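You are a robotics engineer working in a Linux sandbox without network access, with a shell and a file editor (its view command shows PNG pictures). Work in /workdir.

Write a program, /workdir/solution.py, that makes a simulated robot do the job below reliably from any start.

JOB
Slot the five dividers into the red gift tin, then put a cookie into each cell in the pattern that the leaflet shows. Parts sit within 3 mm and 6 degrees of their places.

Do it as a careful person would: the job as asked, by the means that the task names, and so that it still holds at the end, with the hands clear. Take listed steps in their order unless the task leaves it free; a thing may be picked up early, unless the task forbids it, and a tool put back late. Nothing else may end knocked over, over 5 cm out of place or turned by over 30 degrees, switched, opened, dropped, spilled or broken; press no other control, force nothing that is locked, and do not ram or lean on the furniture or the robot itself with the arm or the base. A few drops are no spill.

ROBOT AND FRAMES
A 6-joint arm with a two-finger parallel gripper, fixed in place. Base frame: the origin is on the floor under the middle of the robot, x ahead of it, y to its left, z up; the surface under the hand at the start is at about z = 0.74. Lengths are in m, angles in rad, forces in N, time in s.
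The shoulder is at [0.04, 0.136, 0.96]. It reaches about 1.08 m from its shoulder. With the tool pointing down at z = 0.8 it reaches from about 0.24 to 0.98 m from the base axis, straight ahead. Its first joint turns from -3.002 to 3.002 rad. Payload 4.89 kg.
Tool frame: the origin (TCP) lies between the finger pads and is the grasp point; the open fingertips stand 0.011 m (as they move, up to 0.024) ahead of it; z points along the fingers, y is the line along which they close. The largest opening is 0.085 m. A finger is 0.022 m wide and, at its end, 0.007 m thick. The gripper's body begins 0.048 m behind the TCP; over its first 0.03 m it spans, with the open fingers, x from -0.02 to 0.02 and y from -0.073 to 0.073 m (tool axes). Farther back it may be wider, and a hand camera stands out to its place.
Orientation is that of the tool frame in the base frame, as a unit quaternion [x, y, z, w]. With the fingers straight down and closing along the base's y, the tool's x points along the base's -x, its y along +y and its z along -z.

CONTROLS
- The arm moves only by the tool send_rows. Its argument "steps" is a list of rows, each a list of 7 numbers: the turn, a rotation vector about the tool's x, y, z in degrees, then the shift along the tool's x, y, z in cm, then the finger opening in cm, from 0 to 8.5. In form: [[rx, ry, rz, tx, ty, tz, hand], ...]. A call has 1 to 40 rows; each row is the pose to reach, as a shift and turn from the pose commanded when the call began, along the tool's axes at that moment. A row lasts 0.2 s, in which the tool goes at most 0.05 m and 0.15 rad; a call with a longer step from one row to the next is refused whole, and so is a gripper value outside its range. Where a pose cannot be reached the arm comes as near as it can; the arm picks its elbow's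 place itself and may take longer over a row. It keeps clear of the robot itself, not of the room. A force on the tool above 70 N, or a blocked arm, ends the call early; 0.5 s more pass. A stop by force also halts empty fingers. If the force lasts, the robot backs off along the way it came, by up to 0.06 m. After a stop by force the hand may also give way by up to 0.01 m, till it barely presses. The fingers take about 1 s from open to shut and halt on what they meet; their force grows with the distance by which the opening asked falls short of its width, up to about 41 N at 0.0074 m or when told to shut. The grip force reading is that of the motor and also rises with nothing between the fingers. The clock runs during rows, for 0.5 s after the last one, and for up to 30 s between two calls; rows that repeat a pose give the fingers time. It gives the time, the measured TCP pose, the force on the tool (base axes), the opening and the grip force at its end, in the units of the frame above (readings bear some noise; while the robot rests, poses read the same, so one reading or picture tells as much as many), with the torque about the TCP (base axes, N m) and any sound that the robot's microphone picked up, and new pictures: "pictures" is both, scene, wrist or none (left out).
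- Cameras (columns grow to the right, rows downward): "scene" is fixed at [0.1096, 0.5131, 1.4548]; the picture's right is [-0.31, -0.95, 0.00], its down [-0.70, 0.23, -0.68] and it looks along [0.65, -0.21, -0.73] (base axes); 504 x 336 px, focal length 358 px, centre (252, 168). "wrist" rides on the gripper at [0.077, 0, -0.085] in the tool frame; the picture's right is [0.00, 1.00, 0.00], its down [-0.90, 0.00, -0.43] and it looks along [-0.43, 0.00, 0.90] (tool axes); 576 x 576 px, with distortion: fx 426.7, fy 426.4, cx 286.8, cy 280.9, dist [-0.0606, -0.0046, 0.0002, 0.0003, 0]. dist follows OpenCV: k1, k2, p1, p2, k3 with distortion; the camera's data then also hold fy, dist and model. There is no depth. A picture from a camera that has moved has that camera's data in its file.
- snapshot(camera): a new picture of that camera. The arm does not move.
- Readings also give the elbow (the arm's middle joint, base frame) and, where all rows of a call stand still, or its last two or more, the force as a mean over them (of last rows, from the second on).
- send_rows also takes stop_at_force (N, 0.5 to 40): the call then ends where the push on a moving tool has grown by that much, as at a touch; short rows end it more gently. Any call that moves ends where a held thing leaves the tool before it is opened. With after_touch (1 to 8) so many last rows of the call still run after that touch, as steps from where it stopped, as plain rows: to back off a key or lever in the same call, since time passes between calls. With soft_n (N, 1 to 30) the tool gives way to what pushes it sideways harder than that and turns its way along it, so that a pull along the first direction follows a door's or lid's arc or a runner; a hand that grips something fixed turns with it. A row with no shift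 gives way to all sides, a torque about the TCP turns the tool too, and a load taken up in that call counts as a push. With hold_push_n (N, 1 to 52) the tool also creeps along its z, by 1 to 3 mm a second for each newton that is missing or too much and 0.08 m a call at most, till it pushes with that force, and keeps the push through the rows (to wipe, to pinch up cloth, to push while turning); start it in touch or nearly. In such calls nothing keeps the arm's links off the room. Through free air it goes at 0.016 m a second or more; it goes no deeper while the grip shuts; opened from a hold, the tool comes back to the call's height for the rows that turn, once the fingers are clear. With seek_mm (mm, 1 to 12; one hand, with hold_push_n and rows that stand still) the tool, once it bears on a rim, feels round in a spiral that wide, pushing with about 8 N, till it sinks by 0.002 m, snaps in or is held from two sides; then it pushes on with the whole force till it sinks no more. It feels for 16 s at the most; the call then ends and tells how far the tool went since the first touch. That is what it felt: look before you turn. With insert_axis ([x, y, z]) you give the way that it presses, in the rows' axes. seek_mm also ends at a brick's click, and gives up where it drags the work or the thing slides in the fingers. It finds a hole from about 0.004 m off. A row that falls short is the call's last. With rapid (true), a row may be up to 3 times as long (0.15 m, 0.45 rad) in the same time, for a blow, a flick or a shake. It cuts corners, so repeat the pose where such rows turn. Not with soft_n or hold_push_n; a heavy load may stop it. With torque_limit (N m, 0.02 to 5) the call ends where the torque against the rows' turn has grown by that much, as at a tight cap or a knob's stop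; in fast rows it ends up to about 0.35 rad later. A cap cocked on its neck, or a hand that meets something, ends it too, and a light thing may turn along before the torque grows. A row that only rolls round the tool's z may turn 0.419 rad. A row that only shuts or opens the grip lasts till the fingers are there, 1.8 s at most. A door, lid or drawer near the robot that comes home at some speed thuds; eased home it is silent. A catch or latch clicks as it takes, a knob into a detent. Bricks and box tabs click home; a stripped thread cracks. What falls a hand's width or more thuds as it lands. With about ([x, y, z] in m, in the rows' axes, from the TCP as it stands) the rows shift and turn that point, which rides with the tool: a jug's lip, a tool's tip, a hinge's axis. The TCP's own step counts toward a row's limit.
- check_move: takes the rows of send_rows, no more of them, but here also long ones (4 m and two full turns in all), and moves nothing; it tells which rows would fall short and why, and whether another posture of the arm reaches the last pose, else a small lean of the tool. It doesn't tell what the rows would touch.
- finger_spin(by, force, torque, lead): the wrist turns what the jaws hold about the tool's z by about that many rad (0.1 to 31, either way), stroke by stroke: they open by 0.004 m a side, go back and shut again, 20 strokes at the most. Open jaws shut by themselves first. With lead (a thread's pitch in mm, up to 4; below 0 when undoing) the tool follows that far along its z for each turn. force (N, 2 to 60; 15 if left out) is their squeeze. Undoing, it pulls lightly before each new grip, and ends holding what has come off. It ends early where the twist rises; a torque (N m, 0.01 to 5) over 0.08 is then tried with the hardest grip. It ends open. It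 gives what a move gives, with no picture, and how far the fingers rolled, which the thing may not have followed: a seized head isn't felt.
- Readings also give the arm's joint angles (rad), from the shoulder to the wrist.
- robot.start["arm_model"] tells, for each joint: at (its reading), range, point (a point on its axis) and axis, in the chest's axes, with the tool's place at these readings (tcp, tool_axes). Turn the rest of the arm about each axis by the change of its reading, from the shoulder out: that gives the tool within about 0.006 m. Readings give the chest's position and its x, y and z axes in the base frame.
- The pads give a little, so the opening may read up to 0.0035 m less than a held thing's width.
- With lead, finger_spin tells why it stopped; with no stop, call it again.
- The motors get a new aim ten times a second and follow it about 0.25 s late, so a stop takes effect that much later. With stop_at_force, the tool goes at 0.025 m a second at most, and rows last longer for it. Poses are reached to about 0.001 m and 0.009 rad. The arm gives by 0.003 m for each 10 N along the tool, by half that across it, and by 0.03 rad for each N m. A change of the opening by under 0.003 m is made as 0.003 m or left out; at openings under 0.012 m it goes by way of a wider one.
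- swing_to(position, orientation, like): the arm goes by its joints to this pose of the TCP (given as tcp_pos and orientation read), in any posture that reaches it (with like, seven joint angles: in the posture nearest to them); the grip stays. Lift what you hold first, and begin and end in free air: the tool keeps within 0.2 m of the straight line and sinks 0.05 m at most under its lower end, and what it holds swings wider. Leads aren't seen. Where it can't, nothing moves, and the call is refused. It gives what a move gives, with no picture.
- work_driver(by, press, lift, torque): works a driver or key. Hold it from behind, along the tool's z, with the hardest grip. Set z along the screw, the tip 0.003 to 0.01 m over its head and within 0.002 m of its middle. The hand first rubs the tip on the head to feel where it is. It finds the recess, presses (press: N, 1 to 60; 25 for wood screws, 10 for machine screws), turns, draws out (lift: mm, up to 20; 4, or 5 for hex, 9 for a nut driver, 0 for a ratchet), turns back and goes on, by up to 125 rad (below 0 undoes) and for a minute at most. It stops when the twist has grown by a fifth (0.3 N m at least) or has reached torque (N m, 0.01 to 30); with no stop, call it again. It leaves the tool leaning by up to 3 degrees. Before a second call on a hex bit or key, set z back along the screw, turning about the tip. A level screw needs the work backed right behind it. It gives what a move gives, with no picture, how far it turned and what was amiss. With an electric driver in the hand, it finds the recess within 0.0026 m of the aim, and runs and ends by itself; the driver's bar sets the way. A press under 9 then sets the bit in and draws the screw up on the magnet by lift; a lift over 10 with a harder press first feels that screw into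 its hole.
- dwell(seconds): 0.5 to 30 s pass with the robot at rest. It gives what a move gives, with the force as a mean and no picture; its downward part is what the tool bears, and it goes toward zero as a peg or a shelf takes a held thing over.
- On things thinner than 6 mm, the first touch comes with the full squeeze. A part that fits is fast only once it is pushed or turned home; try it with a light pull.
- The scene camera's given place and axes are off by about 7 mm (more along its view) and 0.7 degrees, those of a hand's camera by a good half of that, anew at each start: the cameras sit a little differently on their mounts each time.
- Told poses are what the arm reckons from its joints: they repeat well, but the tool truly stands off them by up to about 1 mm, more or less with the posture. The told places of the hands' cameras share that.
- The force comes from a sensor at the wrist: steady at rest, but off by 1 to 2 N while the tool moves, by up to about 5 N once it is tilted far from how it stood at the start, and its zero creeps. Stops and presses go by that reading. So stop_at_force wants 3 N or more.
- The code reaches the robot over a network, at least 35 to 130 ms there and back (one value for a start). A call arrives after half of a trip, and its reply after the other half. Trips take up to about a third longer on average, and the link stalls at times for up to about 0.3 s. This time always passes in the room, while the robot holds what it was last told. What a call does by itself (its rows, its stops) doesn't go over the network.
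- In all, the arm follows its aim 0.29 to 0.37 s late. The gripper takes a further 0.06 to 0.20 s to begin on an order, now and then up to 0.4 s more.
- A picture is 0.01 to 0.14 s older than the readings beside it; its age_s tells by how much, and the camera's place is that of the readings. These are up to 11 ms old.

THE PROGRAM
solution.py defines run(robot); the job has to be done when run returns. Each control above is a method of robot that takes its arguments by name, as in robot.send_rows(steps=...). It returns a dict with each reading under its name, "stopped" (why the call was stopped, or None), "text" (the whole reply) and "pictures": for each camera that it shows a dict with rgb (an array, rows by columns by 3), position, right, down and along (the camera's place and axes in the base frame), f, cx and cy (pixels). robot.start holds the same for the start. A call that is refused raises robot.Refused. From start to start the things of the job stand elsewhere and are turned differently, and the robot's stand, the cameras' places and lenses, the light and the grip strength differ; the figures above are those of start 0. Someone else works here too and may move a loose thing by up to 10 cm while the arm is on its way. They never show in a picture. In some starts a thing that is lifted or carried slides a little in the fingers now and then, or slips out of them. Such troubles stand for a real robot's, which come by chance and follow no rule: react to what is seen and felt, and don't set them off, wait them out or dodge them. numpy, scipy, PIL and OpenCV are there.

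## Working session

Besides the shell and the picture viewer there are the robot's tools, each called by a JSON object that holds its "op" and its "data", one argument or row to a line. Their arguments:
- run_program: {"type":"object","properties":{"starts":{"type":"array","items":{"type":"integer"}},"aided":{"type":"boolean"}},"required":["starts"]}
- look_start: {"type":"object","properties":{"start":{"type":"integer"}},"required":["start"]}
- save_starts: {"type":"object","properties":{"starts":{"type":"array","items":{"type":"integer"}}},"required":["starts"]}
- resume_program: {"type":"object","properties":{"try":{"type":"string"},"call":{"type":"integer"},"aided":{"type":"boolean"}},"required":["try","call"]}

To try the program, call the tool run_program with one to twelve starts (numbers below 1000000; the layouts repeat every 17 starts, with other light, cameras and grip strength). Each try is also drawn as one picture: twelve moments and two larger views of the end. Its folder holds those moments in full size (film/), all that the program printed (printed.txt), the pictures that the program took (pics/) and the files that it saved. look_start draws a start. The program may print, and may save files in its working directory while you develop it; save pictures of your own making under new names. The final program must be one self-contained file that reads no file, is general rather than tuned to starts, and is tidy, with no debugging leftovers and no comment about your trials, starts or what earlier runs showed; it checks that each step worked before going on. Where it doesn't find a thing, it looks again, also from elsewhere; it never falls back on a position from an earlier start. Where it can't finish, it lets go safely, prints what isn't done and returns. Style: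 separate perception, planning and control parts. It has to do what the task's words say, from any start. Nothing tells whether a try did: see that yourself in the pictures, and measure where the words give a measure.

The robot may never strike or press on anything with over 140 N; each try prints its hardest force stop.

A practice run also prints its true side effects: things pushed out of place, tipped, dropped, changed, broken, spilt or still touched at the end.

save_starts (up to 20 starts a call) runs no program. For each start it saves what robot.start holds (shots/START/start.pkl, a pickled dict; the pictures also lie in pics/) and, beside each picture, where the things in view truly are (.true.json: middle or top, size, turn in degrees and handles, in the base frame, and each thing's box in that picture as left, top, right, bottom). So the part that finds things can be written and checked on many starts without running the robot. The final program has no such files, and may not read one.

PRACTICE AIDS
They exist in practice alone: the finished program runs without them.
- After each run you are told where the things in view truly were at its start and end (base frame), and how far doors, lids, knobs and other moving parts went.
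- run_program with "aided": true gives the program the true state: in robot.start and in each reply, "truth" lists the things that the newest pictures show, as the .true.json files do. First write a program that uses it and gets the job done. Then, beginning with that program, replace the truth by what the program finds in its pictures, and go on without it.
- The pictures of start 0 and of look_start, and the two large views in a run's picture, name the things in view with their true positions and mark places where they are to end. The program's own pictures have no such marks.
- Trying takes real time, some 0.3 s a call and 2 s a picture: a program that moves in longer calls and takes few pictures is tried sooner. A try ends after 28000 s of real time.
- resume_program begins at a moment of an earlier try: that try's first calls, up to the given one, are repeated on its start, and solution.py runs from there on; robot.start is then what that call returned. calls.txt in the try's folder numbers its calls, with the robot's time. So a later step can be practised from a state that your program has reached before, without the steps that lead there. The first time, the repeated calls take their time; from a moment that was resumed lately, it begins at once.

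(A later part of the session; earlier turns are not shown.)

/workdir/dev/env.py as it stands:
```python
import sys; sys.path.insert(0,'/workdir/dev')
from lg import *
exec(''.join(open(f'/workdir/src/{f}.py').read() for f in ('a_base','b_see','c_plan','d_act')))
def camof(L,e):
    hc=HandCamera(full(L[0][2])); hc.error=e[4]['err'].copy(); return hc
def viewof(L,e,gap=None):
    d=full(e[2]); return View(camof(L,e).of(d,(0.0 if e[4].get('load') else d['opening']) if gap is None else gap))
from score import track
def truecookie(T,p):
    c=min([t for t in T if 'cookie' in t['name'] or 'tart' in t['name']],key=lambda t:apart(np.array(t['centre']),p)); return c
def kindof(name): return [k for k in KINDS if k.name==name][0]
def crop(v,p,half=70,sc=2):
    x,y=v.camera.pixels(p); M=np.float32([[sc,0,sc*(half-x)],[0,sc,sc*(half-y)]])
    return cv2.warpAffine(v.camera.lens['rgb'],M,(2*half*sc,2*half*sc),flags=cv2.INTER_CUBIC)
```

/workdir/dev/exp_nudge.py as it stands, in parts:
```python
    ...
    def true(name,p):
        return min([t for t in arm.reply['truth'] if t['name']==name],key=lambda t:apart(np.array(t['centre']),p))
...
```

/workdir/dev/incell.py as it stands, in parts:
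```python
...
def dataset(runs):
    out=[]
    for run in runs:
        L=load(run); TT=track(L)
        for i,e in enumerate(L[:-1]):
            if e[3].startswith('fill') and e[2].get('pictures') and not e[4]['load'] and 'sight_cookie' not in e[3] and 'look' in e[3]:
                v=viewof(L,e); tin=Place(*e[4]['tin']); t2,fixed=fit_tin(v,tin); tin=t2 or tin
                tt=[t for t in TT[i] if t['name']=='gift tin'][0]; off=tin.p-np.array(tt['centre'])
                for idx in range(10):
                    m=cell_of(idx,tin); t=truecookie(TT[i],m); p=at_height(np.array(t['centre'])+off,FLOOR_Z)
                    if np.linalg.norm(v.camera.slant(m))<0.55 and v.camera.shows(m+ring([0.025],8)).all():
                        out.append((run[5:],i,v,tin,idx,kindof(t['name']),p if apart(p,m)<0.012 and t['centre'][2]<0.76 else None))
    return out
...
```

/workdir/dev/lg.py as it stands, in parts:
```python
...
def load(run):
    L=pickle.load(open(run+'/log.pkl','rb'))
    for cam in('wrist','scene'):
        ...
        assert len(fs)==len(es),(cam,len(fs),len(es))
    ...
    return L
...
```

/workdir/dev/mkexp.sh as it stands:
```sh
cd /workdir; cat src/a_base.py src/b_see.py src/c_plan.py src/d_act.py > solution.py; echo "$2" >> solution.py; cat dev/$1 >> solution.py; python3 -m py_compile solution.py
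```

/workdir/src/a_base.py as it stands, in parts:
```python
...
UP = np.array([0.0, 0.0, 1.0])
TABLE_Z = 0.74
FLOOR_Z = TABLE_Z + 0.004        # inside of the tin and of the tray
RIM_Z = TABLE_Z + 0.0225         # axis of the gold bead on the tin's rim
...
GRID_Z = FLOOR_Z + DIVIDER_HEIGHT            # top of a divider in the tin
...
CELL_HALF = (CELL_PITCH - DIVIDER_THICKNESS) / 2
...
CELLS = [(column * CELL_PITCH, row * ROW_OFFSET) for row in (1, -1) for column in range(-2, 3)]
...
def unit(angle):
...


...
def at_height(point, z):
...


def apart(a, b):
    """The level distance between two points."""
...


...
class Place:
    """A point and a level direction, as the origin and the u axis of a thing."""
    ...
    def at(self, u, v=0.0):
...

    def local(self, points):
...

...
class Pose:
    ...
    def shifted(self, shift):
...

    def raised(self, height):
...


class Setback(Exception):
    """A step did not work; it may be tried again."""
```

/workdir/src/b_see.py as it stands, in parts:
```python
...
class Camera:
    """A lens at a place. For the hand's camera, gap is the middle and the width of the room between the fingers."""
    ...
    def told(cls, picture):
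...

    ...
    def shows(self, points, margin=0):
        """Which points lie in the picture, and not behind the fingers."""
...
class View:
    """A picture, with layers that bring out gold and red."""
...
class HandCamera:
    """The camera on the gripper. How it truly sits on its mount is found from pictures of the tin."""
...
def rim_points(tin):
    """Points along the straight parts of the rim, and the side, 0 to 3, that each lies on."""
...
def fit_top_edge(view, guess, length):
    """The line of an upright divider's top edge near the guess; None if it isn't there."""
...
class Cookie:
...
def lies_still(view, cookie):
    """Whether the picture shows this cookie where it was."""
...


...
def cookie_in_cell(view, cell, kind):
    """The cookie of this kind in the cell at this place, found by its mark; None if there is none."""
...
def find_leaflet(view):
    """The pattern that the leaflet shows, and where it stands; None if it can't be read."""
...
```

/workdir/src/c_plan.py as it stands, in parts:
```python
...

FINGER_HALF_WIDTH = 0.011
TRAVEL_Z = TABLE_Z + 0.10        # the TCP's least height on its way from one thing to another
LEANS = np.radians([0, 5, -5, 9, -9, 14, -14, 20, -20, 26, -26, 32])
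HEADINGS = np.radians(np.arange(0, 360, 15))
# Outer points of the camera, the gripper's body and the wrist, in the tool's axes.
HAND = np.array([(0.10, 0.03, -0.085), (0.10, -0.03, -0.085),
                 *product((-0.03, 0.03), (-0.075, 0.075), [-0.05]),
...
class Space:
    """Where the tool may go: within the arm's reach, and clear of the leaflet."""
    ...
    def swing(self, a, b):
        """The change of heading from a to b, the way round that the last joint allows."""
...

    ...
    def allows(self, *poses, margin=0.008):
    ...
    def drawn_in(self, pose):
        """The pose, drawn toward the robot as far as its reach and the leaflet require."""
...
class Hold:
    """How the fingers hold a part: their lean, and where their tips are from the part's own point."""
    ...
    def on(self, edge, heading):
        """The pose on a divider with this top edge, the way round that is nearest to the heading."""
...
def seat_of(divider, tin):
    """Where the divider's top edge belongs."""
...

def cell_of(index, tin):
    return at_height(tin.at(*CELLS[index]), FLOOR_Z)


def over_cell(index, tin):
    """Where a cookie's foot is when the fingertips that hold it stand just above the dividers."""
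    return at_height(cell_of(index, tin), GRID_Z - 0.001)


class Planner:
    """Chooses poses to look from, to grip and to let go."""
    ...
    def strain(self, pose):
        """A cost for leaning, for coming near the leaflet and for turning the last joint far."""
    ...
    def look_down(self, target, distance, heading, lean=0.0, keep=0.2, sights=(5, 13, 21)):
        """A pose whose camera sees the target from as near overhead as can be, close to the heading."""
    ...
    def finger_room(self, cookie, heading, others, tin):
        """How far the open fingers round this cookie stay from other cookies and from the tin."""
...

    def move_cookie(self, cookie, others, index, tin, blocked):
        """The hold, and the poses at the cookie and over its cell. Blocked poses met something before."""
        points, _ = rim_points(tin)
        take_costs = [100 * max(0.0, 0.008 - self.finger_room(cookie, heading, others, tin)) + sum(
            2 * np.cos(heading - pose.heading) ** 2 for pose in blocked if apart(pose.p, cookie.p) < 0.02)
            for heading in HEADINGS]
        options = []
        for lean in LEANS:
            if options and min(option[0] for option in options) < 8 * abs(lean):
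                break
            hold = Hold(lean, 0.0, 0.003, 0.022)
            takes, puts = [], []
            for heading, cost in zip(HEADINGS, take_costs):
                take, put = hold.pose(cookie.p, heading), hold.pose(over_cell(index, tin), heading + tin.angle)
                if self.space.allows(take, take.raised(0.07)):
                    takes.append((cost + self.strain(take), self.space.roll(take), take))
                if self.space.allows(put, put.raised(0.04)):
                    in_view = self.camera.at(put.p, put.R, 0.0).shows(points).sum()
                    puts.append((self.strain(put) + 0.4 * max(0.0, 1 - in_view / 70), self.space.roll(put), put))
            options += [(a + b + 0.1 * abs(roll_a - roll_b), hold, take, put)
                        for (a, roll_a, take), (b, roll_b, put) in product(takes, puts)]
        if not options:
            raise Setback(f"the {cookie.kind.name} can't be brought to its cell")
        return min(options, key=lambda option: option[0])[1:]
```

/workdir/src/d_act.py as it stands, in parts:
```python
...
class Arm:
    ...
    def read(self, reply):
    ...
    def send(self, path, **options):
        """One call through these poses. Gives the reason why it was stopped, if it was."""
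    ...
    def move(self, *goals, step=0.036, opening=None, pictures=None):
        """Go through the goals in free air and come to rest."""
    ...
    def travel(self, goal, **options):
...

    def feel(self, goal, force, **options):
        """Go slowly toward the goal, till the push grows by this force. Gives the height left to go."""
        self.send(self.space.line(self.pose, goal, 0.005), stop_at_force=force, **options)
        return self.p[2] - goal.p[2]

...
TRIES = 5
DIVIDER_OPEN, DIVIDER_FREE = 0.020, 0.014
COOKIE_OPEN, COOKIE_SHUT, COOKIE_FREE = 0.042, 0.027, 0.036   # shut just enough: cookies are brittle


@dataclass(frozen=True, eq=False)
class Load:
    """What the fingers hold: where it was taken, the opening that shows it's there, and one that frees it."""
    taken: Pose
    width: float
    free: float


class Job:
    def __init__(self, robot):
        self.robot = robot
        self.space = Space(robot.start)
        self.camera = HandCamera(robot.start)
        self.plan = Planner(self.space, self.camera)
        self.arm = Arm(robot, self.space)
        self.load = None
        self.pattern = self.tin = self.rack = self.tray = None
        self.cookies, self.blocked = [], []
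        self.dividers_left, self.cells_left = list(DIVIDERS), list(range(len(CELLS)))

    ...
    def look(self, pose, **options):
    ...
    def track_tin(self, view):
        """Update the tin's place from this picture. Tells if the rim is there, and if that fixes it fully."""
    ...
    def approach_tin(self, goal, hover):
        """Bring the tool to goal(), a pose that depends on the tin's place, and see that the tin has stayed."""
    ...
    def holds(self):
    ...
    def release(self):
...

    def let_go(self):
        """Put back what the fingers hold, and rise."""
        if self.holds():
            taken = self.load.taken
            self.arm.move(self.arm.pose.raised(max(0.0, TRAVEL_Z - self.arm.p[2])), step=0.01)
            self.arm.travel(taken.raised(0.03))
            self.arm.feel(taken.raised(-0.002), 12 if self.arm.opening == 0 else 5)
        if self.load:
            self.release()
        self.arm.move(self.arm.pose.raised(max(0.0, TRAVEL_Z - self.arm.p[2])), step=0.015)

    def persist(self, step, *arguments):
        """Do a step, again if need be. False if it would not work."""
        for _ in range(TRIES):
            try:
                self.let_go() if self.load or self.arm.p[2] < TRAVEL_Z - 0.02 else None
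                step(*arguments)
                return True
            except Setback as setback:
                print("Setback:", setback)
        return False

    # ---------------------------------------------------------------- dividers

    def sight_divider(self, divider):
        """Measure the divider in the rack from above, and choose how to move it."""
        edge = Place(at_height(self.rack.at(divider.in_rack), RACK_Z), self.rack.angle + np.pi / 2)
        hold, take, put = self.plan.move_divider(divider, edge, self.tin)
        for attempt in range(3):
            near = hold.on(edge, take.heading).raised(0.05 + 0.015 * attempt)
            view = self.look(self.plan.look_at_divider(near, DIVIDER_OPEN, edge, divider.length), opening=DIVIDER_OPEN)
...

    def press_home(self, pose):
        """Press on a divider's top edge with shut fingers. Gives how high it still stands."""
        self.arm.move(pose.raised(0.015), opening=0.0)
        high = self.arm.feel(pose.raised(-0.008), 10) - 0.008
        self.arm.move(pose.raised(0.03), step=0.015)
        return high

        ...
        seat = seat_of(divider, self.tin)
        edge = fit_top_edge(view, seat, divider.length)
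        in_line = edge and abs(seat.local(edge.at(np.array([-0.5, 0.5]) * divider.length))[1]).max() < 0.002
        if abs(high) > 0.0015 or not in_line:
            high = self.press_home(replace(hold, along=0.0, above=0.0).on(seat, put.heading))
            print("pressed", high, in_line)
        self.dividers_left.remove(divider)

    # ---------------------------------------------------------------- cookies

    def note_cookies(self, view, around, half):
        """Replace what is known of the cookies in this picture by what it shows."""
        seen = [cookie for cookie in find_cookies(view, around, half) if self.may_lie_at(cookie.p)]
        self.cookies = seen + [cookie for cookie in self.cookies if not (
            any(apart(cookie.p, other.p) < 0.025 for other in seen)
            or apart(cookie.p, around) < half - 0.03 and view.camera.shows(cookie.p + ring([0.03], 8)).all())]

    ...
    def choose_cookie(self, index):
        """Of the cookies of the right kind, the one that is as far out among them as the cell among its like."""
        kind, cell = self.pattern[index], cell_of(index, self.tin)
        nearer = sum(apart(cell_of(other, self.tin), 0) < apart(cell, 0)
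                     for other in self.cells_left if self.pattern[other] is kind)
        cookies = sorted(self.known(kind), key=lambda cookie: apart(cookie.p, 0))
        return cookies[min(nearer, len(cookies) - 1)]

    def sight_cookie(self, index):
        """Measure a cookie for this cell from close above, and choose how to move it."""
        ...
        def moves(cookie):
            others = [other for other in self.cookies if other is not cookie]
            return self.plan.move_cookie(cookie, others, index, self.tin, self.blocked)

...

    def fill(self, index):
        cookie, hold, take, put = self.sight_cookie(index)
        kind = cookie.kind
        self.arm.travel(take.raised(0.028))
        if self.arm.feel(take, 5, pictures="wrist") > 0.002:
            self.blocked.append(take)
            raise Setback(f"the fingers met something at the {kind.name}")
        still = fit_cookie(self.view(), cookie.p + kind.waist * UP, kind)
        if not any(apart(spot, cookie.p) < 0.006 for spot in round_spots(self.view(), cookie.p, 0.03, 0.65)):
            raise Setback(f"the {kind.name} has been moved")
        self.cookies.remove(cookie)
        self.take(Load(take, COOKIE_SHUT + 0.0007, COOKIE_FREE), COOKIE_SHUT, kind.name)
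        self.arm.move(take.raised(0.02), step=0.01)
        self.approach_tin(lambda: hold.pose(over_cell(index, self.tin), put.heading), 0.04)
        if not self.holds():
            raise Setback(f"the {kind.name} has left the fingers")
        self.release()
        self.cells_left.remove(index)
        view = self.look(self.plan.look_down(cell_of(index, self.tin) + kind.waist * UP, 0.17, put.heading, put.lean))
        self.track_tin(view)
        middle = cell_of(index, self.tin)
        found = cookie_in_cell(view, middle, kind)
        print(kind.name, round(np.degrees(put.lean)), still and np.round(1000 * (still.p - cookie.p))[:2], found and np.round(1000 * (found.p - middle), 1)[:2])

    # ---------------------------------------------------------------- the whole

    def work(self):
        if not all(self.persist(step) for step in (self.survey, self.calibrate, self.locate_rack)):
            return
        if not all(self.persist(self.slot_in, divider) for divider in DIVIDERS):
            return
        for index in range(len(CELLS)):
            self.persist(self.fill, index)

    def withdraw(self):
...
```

```bash
cd /workdir && python3 - <<'E'
s=open('src/c_plan.py').read()
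s=s.replace('''def cell_of(index, tin):
    return at_height(tin.at(*CELLS[index]), FLOOR_Z)
''','''def cell_of(index, tin):
    return Place(at_height(tin.at(*CELLS[index]), FLOOR_Z), tin.angle)
''')
s=s.replace("return at_height(cell_of(index, tin), GRID_Z - 0.001)","return at_height(cell_of(index, tin).p, GRID_Z - 0.001)")
old=s[s.index("    def move_cookie("):]
new='''    def move_cookie(self, cookie, others, index, tin, tried):
        """The hold, and the poses at the cookie and over its cell. Poses that were tried in vain are avoided."""
        points, _ = rim_points(tin)
        take_costs = [100 * max(0.0, 0.008 - self.finger_room(cookie, heading, others, tin)) + sum(
            2 * np.cos(heading - pose.heading) ** 2 for pose in tried if apart(pose.p, cookie.p) < 0.02)
            for heading in HEADINGS]
        options = []
        for lean in LEANS:
            if options and min(option[0] for option in options) < 8 * abs(lean):
                break
            hold = Hold(lean, -0.004 if lean < 0 else 0.004 * np.sign(lean), 0.003, 0.022)
            takes = [(cost + self.strain(take), take) for heading, cost in zip(HEADINGS, take_costs)
                     for take in [hold.pose(cookie.p, heading)] if self.space.allows(take, take.raised(0.07))]
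            for heading in tin.angle + QUARTERS:
                put = hold.pose(over_cell(index, tin), heading)
                if self.space.allows(put, put.raised(0.04)):
                    rim_in_view = self.camera.at(put.p, put.R, 0.0).shows(points).sum()
                    cost = self.strain(put) + 0.4 * max(0.0, 1 - rim_in_view / 70)
                    options += [(cost + more + 0.1 * abs(self.space.swing(take, put)), hold, take, put)
                                for more, take in takes]
        if not options:
            raise Setback(f"the {cookie.kind.name} can't be brought to its cell")
        return min(options, key=lambda option: option[0])[1:]

    def nudge_cookie(self, cookie, cell, near):
        """A pose that straddles the cookie's top inside its cell, and the shift that centres it; or None.

        A finger pushes on the cookie's shoulder, which works only along the line on which the fingers close.
        """
        play = CELL_HALF - NUDGE_OPEN / 2 - FINGER_THICKNESS - 0.0015
        options = []
        for lean, heading in product(LEANS, cell.angle + QUARTERS):
            line = unit(heading + np.pi / 2)
            off = (cookie.p - cell.p) @ line
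            start = np.clip(off, -play, play)
            end = np.clip(start - off - 0.0005 * np.sign(off), -play, play)
            hold = Hold(lean, 0.007 * np.tan(lean), 0.0, 0.023)
            pose = hold.pose(cell.p + start * line + cookie.kind.height * UP, heading)
            if abs(off) > 0.0015 and self.space.allows(pose, pose.raised(0.03), margin=0.004):
                cost = self.strain(pose) + 0.1 * abs(self.space.swing(near, pose)) - 2000 * abs(off)
                options.append((cost, pose, (end - start) * line))
        return min(options, key=lambda option: option[0])[1:] if options else None


'''
s=s.replace(old,new).replace("-0.004 if lean < 0 else 0.004 * np.sign(lean)","0.004 * np.sign(lean)")
s=s.replace("FINGER_HALF_WIDTH = 0.011\n","FINGER_HALF_WIDTH, FINGER_THICKNESS = 0.011, 0.007\n")
s=s.replace("HEADINGS = np.radians(np.arange(0, 360, 15))\n","HEADINGS = np.radians(np.arange(0, 360, 15))\nQUARTERS = np.radians([0, 90, 180, 270])\n")
s=s.replace('''TRAVEL_Z = TABLE_Z + 0.10 ''','''DIVIDER_OPEN, DIVIDER_FREE = 0.020, 0.014
COOKIE_OPEN, COOKIE_SHUT, COOKIE_FREE = 0.042, 0.027, 0.036   # shut just enough: cookies are brittle
NUDGE_OPEN = 0.018
TRAVEL_Z = TABLE_Z + 0.10 ''')
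open('src/c_plan.py','w').write(s)

s=open('src/d_act.py').read()
s=s.replace('''DIVIDER_OPEN, DIVIDER_FREE = 0.020, 0.014
COOKIE_OPEN, COOKIE_SHUT, COOKIE_FREE = 0.042, 0.027, 0.036   # shut just enough: cookies are brittle
''','''CENTRED, TOLERANCE = 0.002, 0.003     # how near its place a part is brought, and how near it has to be
''')
s=s.replace('''    def feel(self, goal, force, **options):
        """Go slowly toward the goal, till the push grows by this force. Gives the height left to go."""
        self.send(self.space.line(self.pose, goal, 0.005), stop_at_force=force, **options)
''','''    def rise(self):
        self.move(self.pose.raised(max(0.0, TRAVEL_Z - self.aim_p[2])), step=0.012)

    def feel(self, goal, force, step=0.005):
        """Go slowly toward the goal, till the push grows by this force. Gives the height left to go."""
        self.send(self.space.line(self.pose, goal, step), stop_at_force=force)
''')
s=s.replace("self.cookies, self.blocked = [], []","self.cookies, self.tried = [], []")
old=s[s.index("    def let_go(self):"):s.index("    # ---------------------------------------------------------------- dividers")]
new='''    def let_go(self):
        """Put back what the fingers hold, and rise."""
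        if self.holds():
            self.arm.rise()
            self.arm.travel(self.load.taken.raised(0.035))
            self.arm.feel(self.load.taken.raised(-0.002), self.load.push, step=0.003)
        if self.load:
            self.release()
        self.arm.rise()

    def persist(self, step, *arguments):
        """Do a step, again if need be. False if it would not work."""
        for attempt in range(TRIES):
            try:
                if attempt or self.load:
                    self.let_go()
                step(*arguments)
                return True
            except Setback as setback:
                print("Setback:", setback)
        return False

'''
s=s.replace(old,new)
s=s.replace('''    """What the fingers hold: where it was taken, the opening that shows it's there, and one that frees it."""
    taken: Pose
    width: float
    free: float
''','''    """What the fingers hold."""
    taken: Pose
    width: float         # the least opening that shows it is there
    free: float          # an opening that frees it
    push: float          # the force with which it is set down
''')
old=s[s.index("    def press_home("):s.index("    # ---------------------------------------------------------------- cookies")]
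new='''    def grip_divider(self, divider, pose, taken):
        self.arm.travel(pose.raised(0.022), opening=DIVIDER_OPEN)
        if self.arm.feel(pose, 8) > 0.003:
            raise Setback(f"the fingers met something at the {divider.name}")
        self.take(Load(taken, 0.0013, DIVIDER_FREE, 10), 0.0, divider.name)

    def in_line(self, divider, near):
        """Whether the divider is seen standing in its slots."""
        for height in (0.0, 0.03, 0.06):
            view = self.look(self.space.drawn_in(near.raised(height)), opening=DIVIDER_OPEN)
            self.track_tin(view)
            seat = seat_of(divider, self.tin)
            edge = fit_top_edge(view, seat, divider.length)
            if edge and abs(seat.local(edge.at(np.array([-0.5, 0.5]) * divider.length))[1]).max() < TOLERANCE:
                return True
        return False

    def press_home(self, pose):
        """Press on a divider's top edge with shut fingers. Gives how high it still stands."""
        self.arm.rise()
        self.arm.move(pose.raised(0.018), opening=0.0)
        return self.arm.feel(pose.raised(-0.008), 12) - 0.008

    def slot_in(self, divider):
        hold, take, put = self.sight_divider(divider)
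        self.grip_divider(divider, take, take)
        self.arm.move(take.raised(0.03), step=0.01)

        def seated(hold=hold):
            return hold.on(seat_of(divider, self.tin), put.heading)

        self.approach_tin(lambda: seated().raised(0.042), 0.02)
        high = self.arm.feel(seated().raised(-0.01), 10) - 0.01
        if high > 0.007 or not self.holds():
            raise Setback(f"the {divider.name} stuck {1000 * high:.0f} mm short of its seat")
        self.release()
        if abs(high) > 0.0015:
            high = self.press_home(seated(replace(hold, along=0.0, above=0.0)))
        if high > TOLERANCE or not self.in_line(divider, seated().raised(0.06)):
            self.grip_divider(divider, seated().raised(max(high, 0.0)), take)
            raise Setback(f"the {divider.name} did not go home")
        self.dividers_left.remove(divider)

'''
s=s.replace(old,new)
s=s.replace('''        kind, cell = self.pattern[index], cell_of(index, self.tin)
        nearer = sum(apart(cell_of(other, self.tin), 0) < apart(cell, 0)
''','''        kind, cell = self.pattern[index], cell_of(index, self.tin)
        nearer = sum(apart(cell_of(other, self.tin).p, 0) < apart(cell.p, 0)
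''')
s=s.replace("self.plan.move_cookie(cookie, others, index, self.tin, self.blocked)","self.plan.move_cookie(cookie, others, index, self.tin, self.tried)")
old=s[s.index("    def fill(self, index):"):s.index("    # ---------------------------------------------------------------- the whole")]
new='''    def grip_cookie(self, cookie, take):
        name, again = cookie.kind.name, any(apart(pose.p, take.p) < 0.015 for pose in self.tried)
        self.tried.append(take)
        if not lies_still(self.look(take.raised(0.028)), cookie) and not again:
            raise Setback(f"the {name} is no longer where it was seen")
        if self.arm.feel(take, 5) > 0.002:
            raise Setback(f"the fingers met something at the {name}")
        self.cookies.remove(cookie)
        self.take(Load(take, COOKIE_SHUT + 0.0007, COOKIE_FREE, 4), COOKIE_SHUT, name)

    def sight_cell(self, index):
        """The cookie in this cell, measured from as near overhead as can be; None if it isn't seen."""
        kind = self.pattern[index]
        for distance, turned in ((0.17, 0.0), (0.21, 0.8), (0.25, -0.8)):
            now, target = self.arm.pose, cell_of(index, self.tin).p + kind.waist * UP
            view = self.look(self.plan.look_down(target, distance, now.heading + turned, now.lean))
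            if self.track_tin(view)[1]:
                cookie = cookie_in_cell(view, cell_of(index, self.tin), kind)
                if cookie:
                    return cookie
        return None

    def fill(self, index):
        cookie, hold, take, put = self.sight_cookie(index)
        self.grip_cookie(cookie, take)
        self.arm.move(take.raised(0.02), step=0.01)
        self.approach_tin(lambda: hold.pose(over_cell(index, self.tin), put.heading), 0.04)
        if not self.holds():
            raise Setback(f"the {cookie.kind.name} has left the fingers")
        self.release()

    def centre(self, index):
        """See that the cookie has landed in its cell, and nudge it to the middle."""
        for nudges_left in range(TRIES, -1, -1):
            cookie, cell = self.sight_cell(index), cell_of(index, self.tin)
            if cookie is None:
                raise Setback(f"the {self.pattern[index].name} is not seen in its cell")
            off = apart(cookie.p, cell.p)
            print(cookie.kind.name[:5], np.round(1000 * np.array(cell.local(cookie.p)), 1), end="; ")
            nudge = off > CENTRED and nudges_left and self.plan.nudge_cookie(cookie, cell, self.arm.pose)
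            if not nudge:
                break
            pose, shift = nudge
            self.arm.travel(pose.raised(GRID_Z + 0.008 - FLOOR_Z - cookie.kind.height), opening=NUDGE_OPEN)
            if self.arm.feel(pose.raised(0.003), 4, step=0.003) < 0.002:
                self.arm.feel(pose.raised(-0.010), 3, step=0.001)
                self.arm.feel(self.arm.pose.shifted(shift), 6, step=0.001)
            self.arm.rise()
        if off < TOLERANCE:
            self.cells_left.remove(index)

'''
s=s.replace(old,new)
s=s.replace('''            self.persist(self.fill, index)
''','''            if self.persist(self.fill, index):
                self.persist(self.centre, index)
''')
open('src/d_act.py','w').write(s)
E
sed -i 's/cell_of(idx,tin)/cell_of(idx,tin).p/g' dev/incell.py
cat > /tmp/t.py <<'E'
exec(open('/workdir/dev/env.py').read())
import pickle,time
for s in range(17):
    d=pickle.load(open(f'shots/{s}/start.pkl','rb')); T=json.load(open(f'shots/{s}/pics/000_scene.true.json'))['things']
    sp=Space(d); lf=find_leaflet(View(Camera.told(d['pictures']['scene']))); sp.leaflet=lf.place; pl=Planner(sp,HandCamera(d))
    t=[x for x in T if 'tin' in x['name']][0]; tin=Place(at_height(t['centre'],RIM_Z),np.radians(t['yaw']))
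    cks=[Cookie(kindof(x['name']),at_height(x['centre'],FLOOR_Z)) for x in T if 'cookie' in x['name'] or 'tart' in x['name']]
    o=[]
    for idx in range(10):
        k=lf.pattern[idx]; c=sorted([c for c in cks if c.kind is k],key=lambda c:apart(c.p,0))[int(apart(cell_of(idx,tin).p,0)>apart(cell_of(9-idx,tin).p,0))]
        try:
            h,take,put=pl.move_cookie(c,[x for x in cks if x is not c],idx,tin,[]); cell=cell_of(idx,tin)
            n=[pl.nudge_cookie(Cookie(k,cell.p+0.004*unit(put.heading+a)),cell,put) for a in (np.pi/2,0)]
            o.append('%s%d%s'%(k.name[:2],np.degrees(h.lean),''.join('+' if x else '!' for x in n)))
        except Setback: o.append('XXX')
    print(s,' '.join(o))
E
python3 /tmp/t.py
```

```text
0 sn0++ st0++ ch0++ pa0++ pi0++ pi0++ pa0++ ch0++ st0++ sn0++
1 sn0++ st0++ ch0++ pa-5++ pi0++ pi0++ pa-9++ ch0++ st0++ sn0++
2 sn0++ st0++ ch0++ pa0++ pi0++ pi0++ pa0++ ch0++ st0++ sn0++
3 sn0++ st0++ ch0++ pa0++ pi0++ pi0++ pa0++ ch0++ st0++ sn0++
4 sn0++ st0++ ch0++ pa0++ pi0++ pi0++ pa0++ ch0++ st0++ sn0++
5 sn0++ st0++ ch0++ pa0++ pi0++ pi0++ pa0++ ch0++ st0++ sn0++
6 sn0++ st0++ ch0++ pa0++ pi0++ pi0++ pa0++ ch0++ st0++ sn0++
7 sn0++ st0++ ch0++ pa0++ pi0++ pi0++ pa0++ ch0++ st0++ sn0++
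8 sn-5++ st-5++ ch-9++ pa-14++ pi-14++ pi0++ pa0++ ch0++ st0++ sn-5++
9 sn0++ st0++ ch0++ pa0++ pi0++ pi0++ pa0++ ch0++ st0++ sn0++
10 sn0++ st0++ ch0++ pa0++ pi0++ pi0++ pa0++ ch0++ st0++ sn0++
11 sn0++ st0++ ch0++ pa-20++ pi-9+! pi0++ pa-14++ ch0++ st-5++ sn-9+!
12 sn0++ st0++ ch0++ pa0++ pi0++ pi0++ pa0++ ch0++ st0++ sn0++
13 sn0++ st0++ ch0++ pa0++ pi0++ pi0++ pa0++ ch0++ st0++ sn0++
14 sn0++ st0++ ch0++ pa-5++ pi-5++ pi0++ pa0++ ch0++ st-5++ sn-14++
15 sn0++ st0++ ch0++ pa0++ pi0++ pi0++ pa0++ ch0++ st0++ sn0++
16 sn-9++ st-5++ ch0++ pa0++ pi0++ pi-20+! pa-14++ ch-9++ st-9++ sn-5++
```

```bash
cd /workdir && cat build.sh && wc -l src/*.py && cat src/a_base.py
```

```text
#!/bin/sh
cd /workdir
cat src/a_base.py src/b_see.py src/c_plan.py src/d_act.py > solution.py
[ "$1" = dev ] && cat dev/rec.py >> solution.py
python3 -m py_compile solution.py
  156 src/a_base.py
  431 src/b_see.py
  236 src/c_plan.py
  424 src/d_act.py
 1247 total
"""Slot five dividers into the gift tin, then fill its ten cells as the leaflet shows."""
from dataclasses import dataclass, replace
from itertools import product

import cv2
import numpy as np
from scipy.ndimage import gaussian_filter1d
from scipy.optimize import least_squares
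from scipy.spatial.transform import Rotation

# ======================================================================================
# The parts, and geometry (metres, radians, newtons; base frame)
# ======================================================================================

UP = np.array([0.0, 0.0, 1.0])
TABLE_Z = 0.74
FLOOR_Z = TABLE_Z + 0.004        # inside of the tin and of the tray
RIM_Z = TABLE_Z + 0.0225         # axis of the gold bead on the tin's rim
RIM = (0.1117, 0.0458)           # half length and half width of that axis
BEAD = 0.0015                    # its radius
DIVIDER_HEIGHT, DIVIDER_THICKNESS, CHAMFER = 0.030, 0.003, 0.002
LONG, SHORT = 0.218, 0.086       # lengths of the dividers
GRID_Z = FLOOR_Z + DIVIDER_HEIGHT            # top of a divider in the tin
RACK_Z = TABLE_Z + 0.006 + DIVIDER_HEIGHT    # top of a divider in the rack
RACK_PITCH = 0.034
CELL_PITCH, ROW_OFFSET = 0.044, 0.0224
CELL_HALF = (CELL_PITCH - DIVIDER_THICKNESS) / 2
COOKIE_RADIUS = 0.0145
PANEL_Z = TABLE_Z + 0.056        # middle of the leaflet's picture "from above"
LEAFLET_LEAN = np.radians(25)

# The middles of the cells in the tin's axes: the leaflet's upper row, then its lower row.
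CELLS = [(column * CELL_PITCH, row * ROW_OFFSET) for row in (1, -1) for column in range(-2, 3)]


@dataclass(frozen=True)
class Divider:
    name: str
    length: float
    in_rack: float       # place along the rack
    in_tin: float        # place along the tin
    turn: float          # angle to the tin


DIVIDERS = [Divider("long divider", LONG, 2 * RACK_PITCH, 0.0, 0.0)] + [
    Divider(f"short divider {i + 1}", SHORT, (i - 2) * RACK_PITCH, (i - 1.5) * CELL_PITCH, np.pi / 2)
    for i in range(4)]


@dataclass(frozen=True)
class Mark:
    """What stands out on a cookie from above: all that lies within a radius of the spine."""
    height: float
    radius: float
    contrast: tuple      # how it differs from what is round it: brighter, redder, yellower
    spine: tuple = ((0.0, 0.0),)


@dataclass(frozen=True)
class Kind:
    name: str
    height: float
    waist: float         # height at which its outline is seen
    real: tuple          # its tint against the grey tray or table
    printed: tuple       # its tint against the leaflet's paper
    mark: Mark


CASHEW = tuple((0.0006 + 0.007 * np.cos(a), -0.003 + 0.007 * np.sin(a)) for a in np.linspace(0.2, 2.94, 9))
KINDS = [Kind("snow cookie", 0.020, 0.0097, (0.40, 0.00, -0.03), (-0.20, 0.02, 0.05),
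              Mark(0.012, COOKIE_RADIUS, (0.7, -0.35, -0.7))),
         Kind("strawberry cookie", 0.016, 0.0095, (0.20, 0.34, -0.07), (-0.64, 0.36, 0.03),
              Mark(0.0165, 0.007, (0.0, 1.5, 0.0))),
         Kind("chocolate cashew cookie", 0.019, 0.0077, (-0.50, 0.20, 0.11), (-0.77, 0.11, 0.20),
              Mark(0.017, 0.0033, (0.6, 0.0, 0.3), CASHEW)),
         Kind("pandan cookie", 0.016, 0.0070, (0.00, -0.23, 0.60), (-0.74, -0.13, 0.42),
              Mark(0.016, 0.0035, (-0.3, 1.0, -1.0))),
         Kind("pineapple tart", 0.022, 0.0130, (0.15, 0.33, 0.85), (-0.55, 0.31, 0.48),
              Mark(0.022, 0.002, (-1.0, 0.0, 0.0)))]


def unit(angle):
    return np.array([np.cos(angle), np.sin(angle), 0.0])


def wrap(angle, period=2 * np.pi):
    return (angle + period / 2) % period - period / 2


def turn(rotation_vector):
    return Rotation.from_rotvec(rotation_vector).as_matrix()


def turn_of(matrix):
    return Rotation.from_matrix(matrix).as_rotvec()


def at_height(point, z):
    return np.array([point[0], point[1], z])


def apart(a, b):
    """The level distance between two points."""
    return np.hypot(*(a - b)[:2])


def ring(radii, count):
    """Level offsets on circles: a row for each direction, a column for each radius."""
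    return np.array([np.outer(radii, unit(2 * np.pi * i / count)) for i in range(count)])


@dataclass(frozen=True, eq=False)
class Place:
    """A point and a level direction, as the origin and the u axis of a thing."""
    p: np.ndarray
    angle: float

    def at(self, u, v=0.0):
        return (self.p + np.multiply.outer(u, unit(self.angle))
                + np.multiply.outer(v, unit(self.angle + np.pi / 2)))

    def local(self, points):
        return (points - self.p) @ unit(self.angle), (points - self.p) @ unit(self.angle + np.pi / 2)

    def moved(self, u, v, angle):
        return Place(self.at(u, v), self.angle + angle)

    def grid(self, half, step):
        """Points of a level square round the place: columns run along u, rows along v."""
        line = np.arange(-round(half / step), round(half / step) + 1) * step
        return self.at(line[None, :], line[:, None])


@dataclass(frozen=True, eq=False)
class Pose:
    """A tool pose: the tool's x points along the heading, then it leans about the closing line."""
    p: np.ndarray
    heading: float
    lean: float = 0.0

    @property
    def R(self):
        x, c, s = unit(self.heading), np.cos(self.lean), np.sin(self.lean)
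        return np.column_stack([c * x + s * UP, unit(self.heading - np.pi / 2), s * x - c * UP])

    def shifted(self, shift):
        return replace(self, p=self.p + shift)

    def raised(self, height):
        return self.shifted(height * UP)


class Setback(Exception):
    """A step did not work; it may be tried again."""
```

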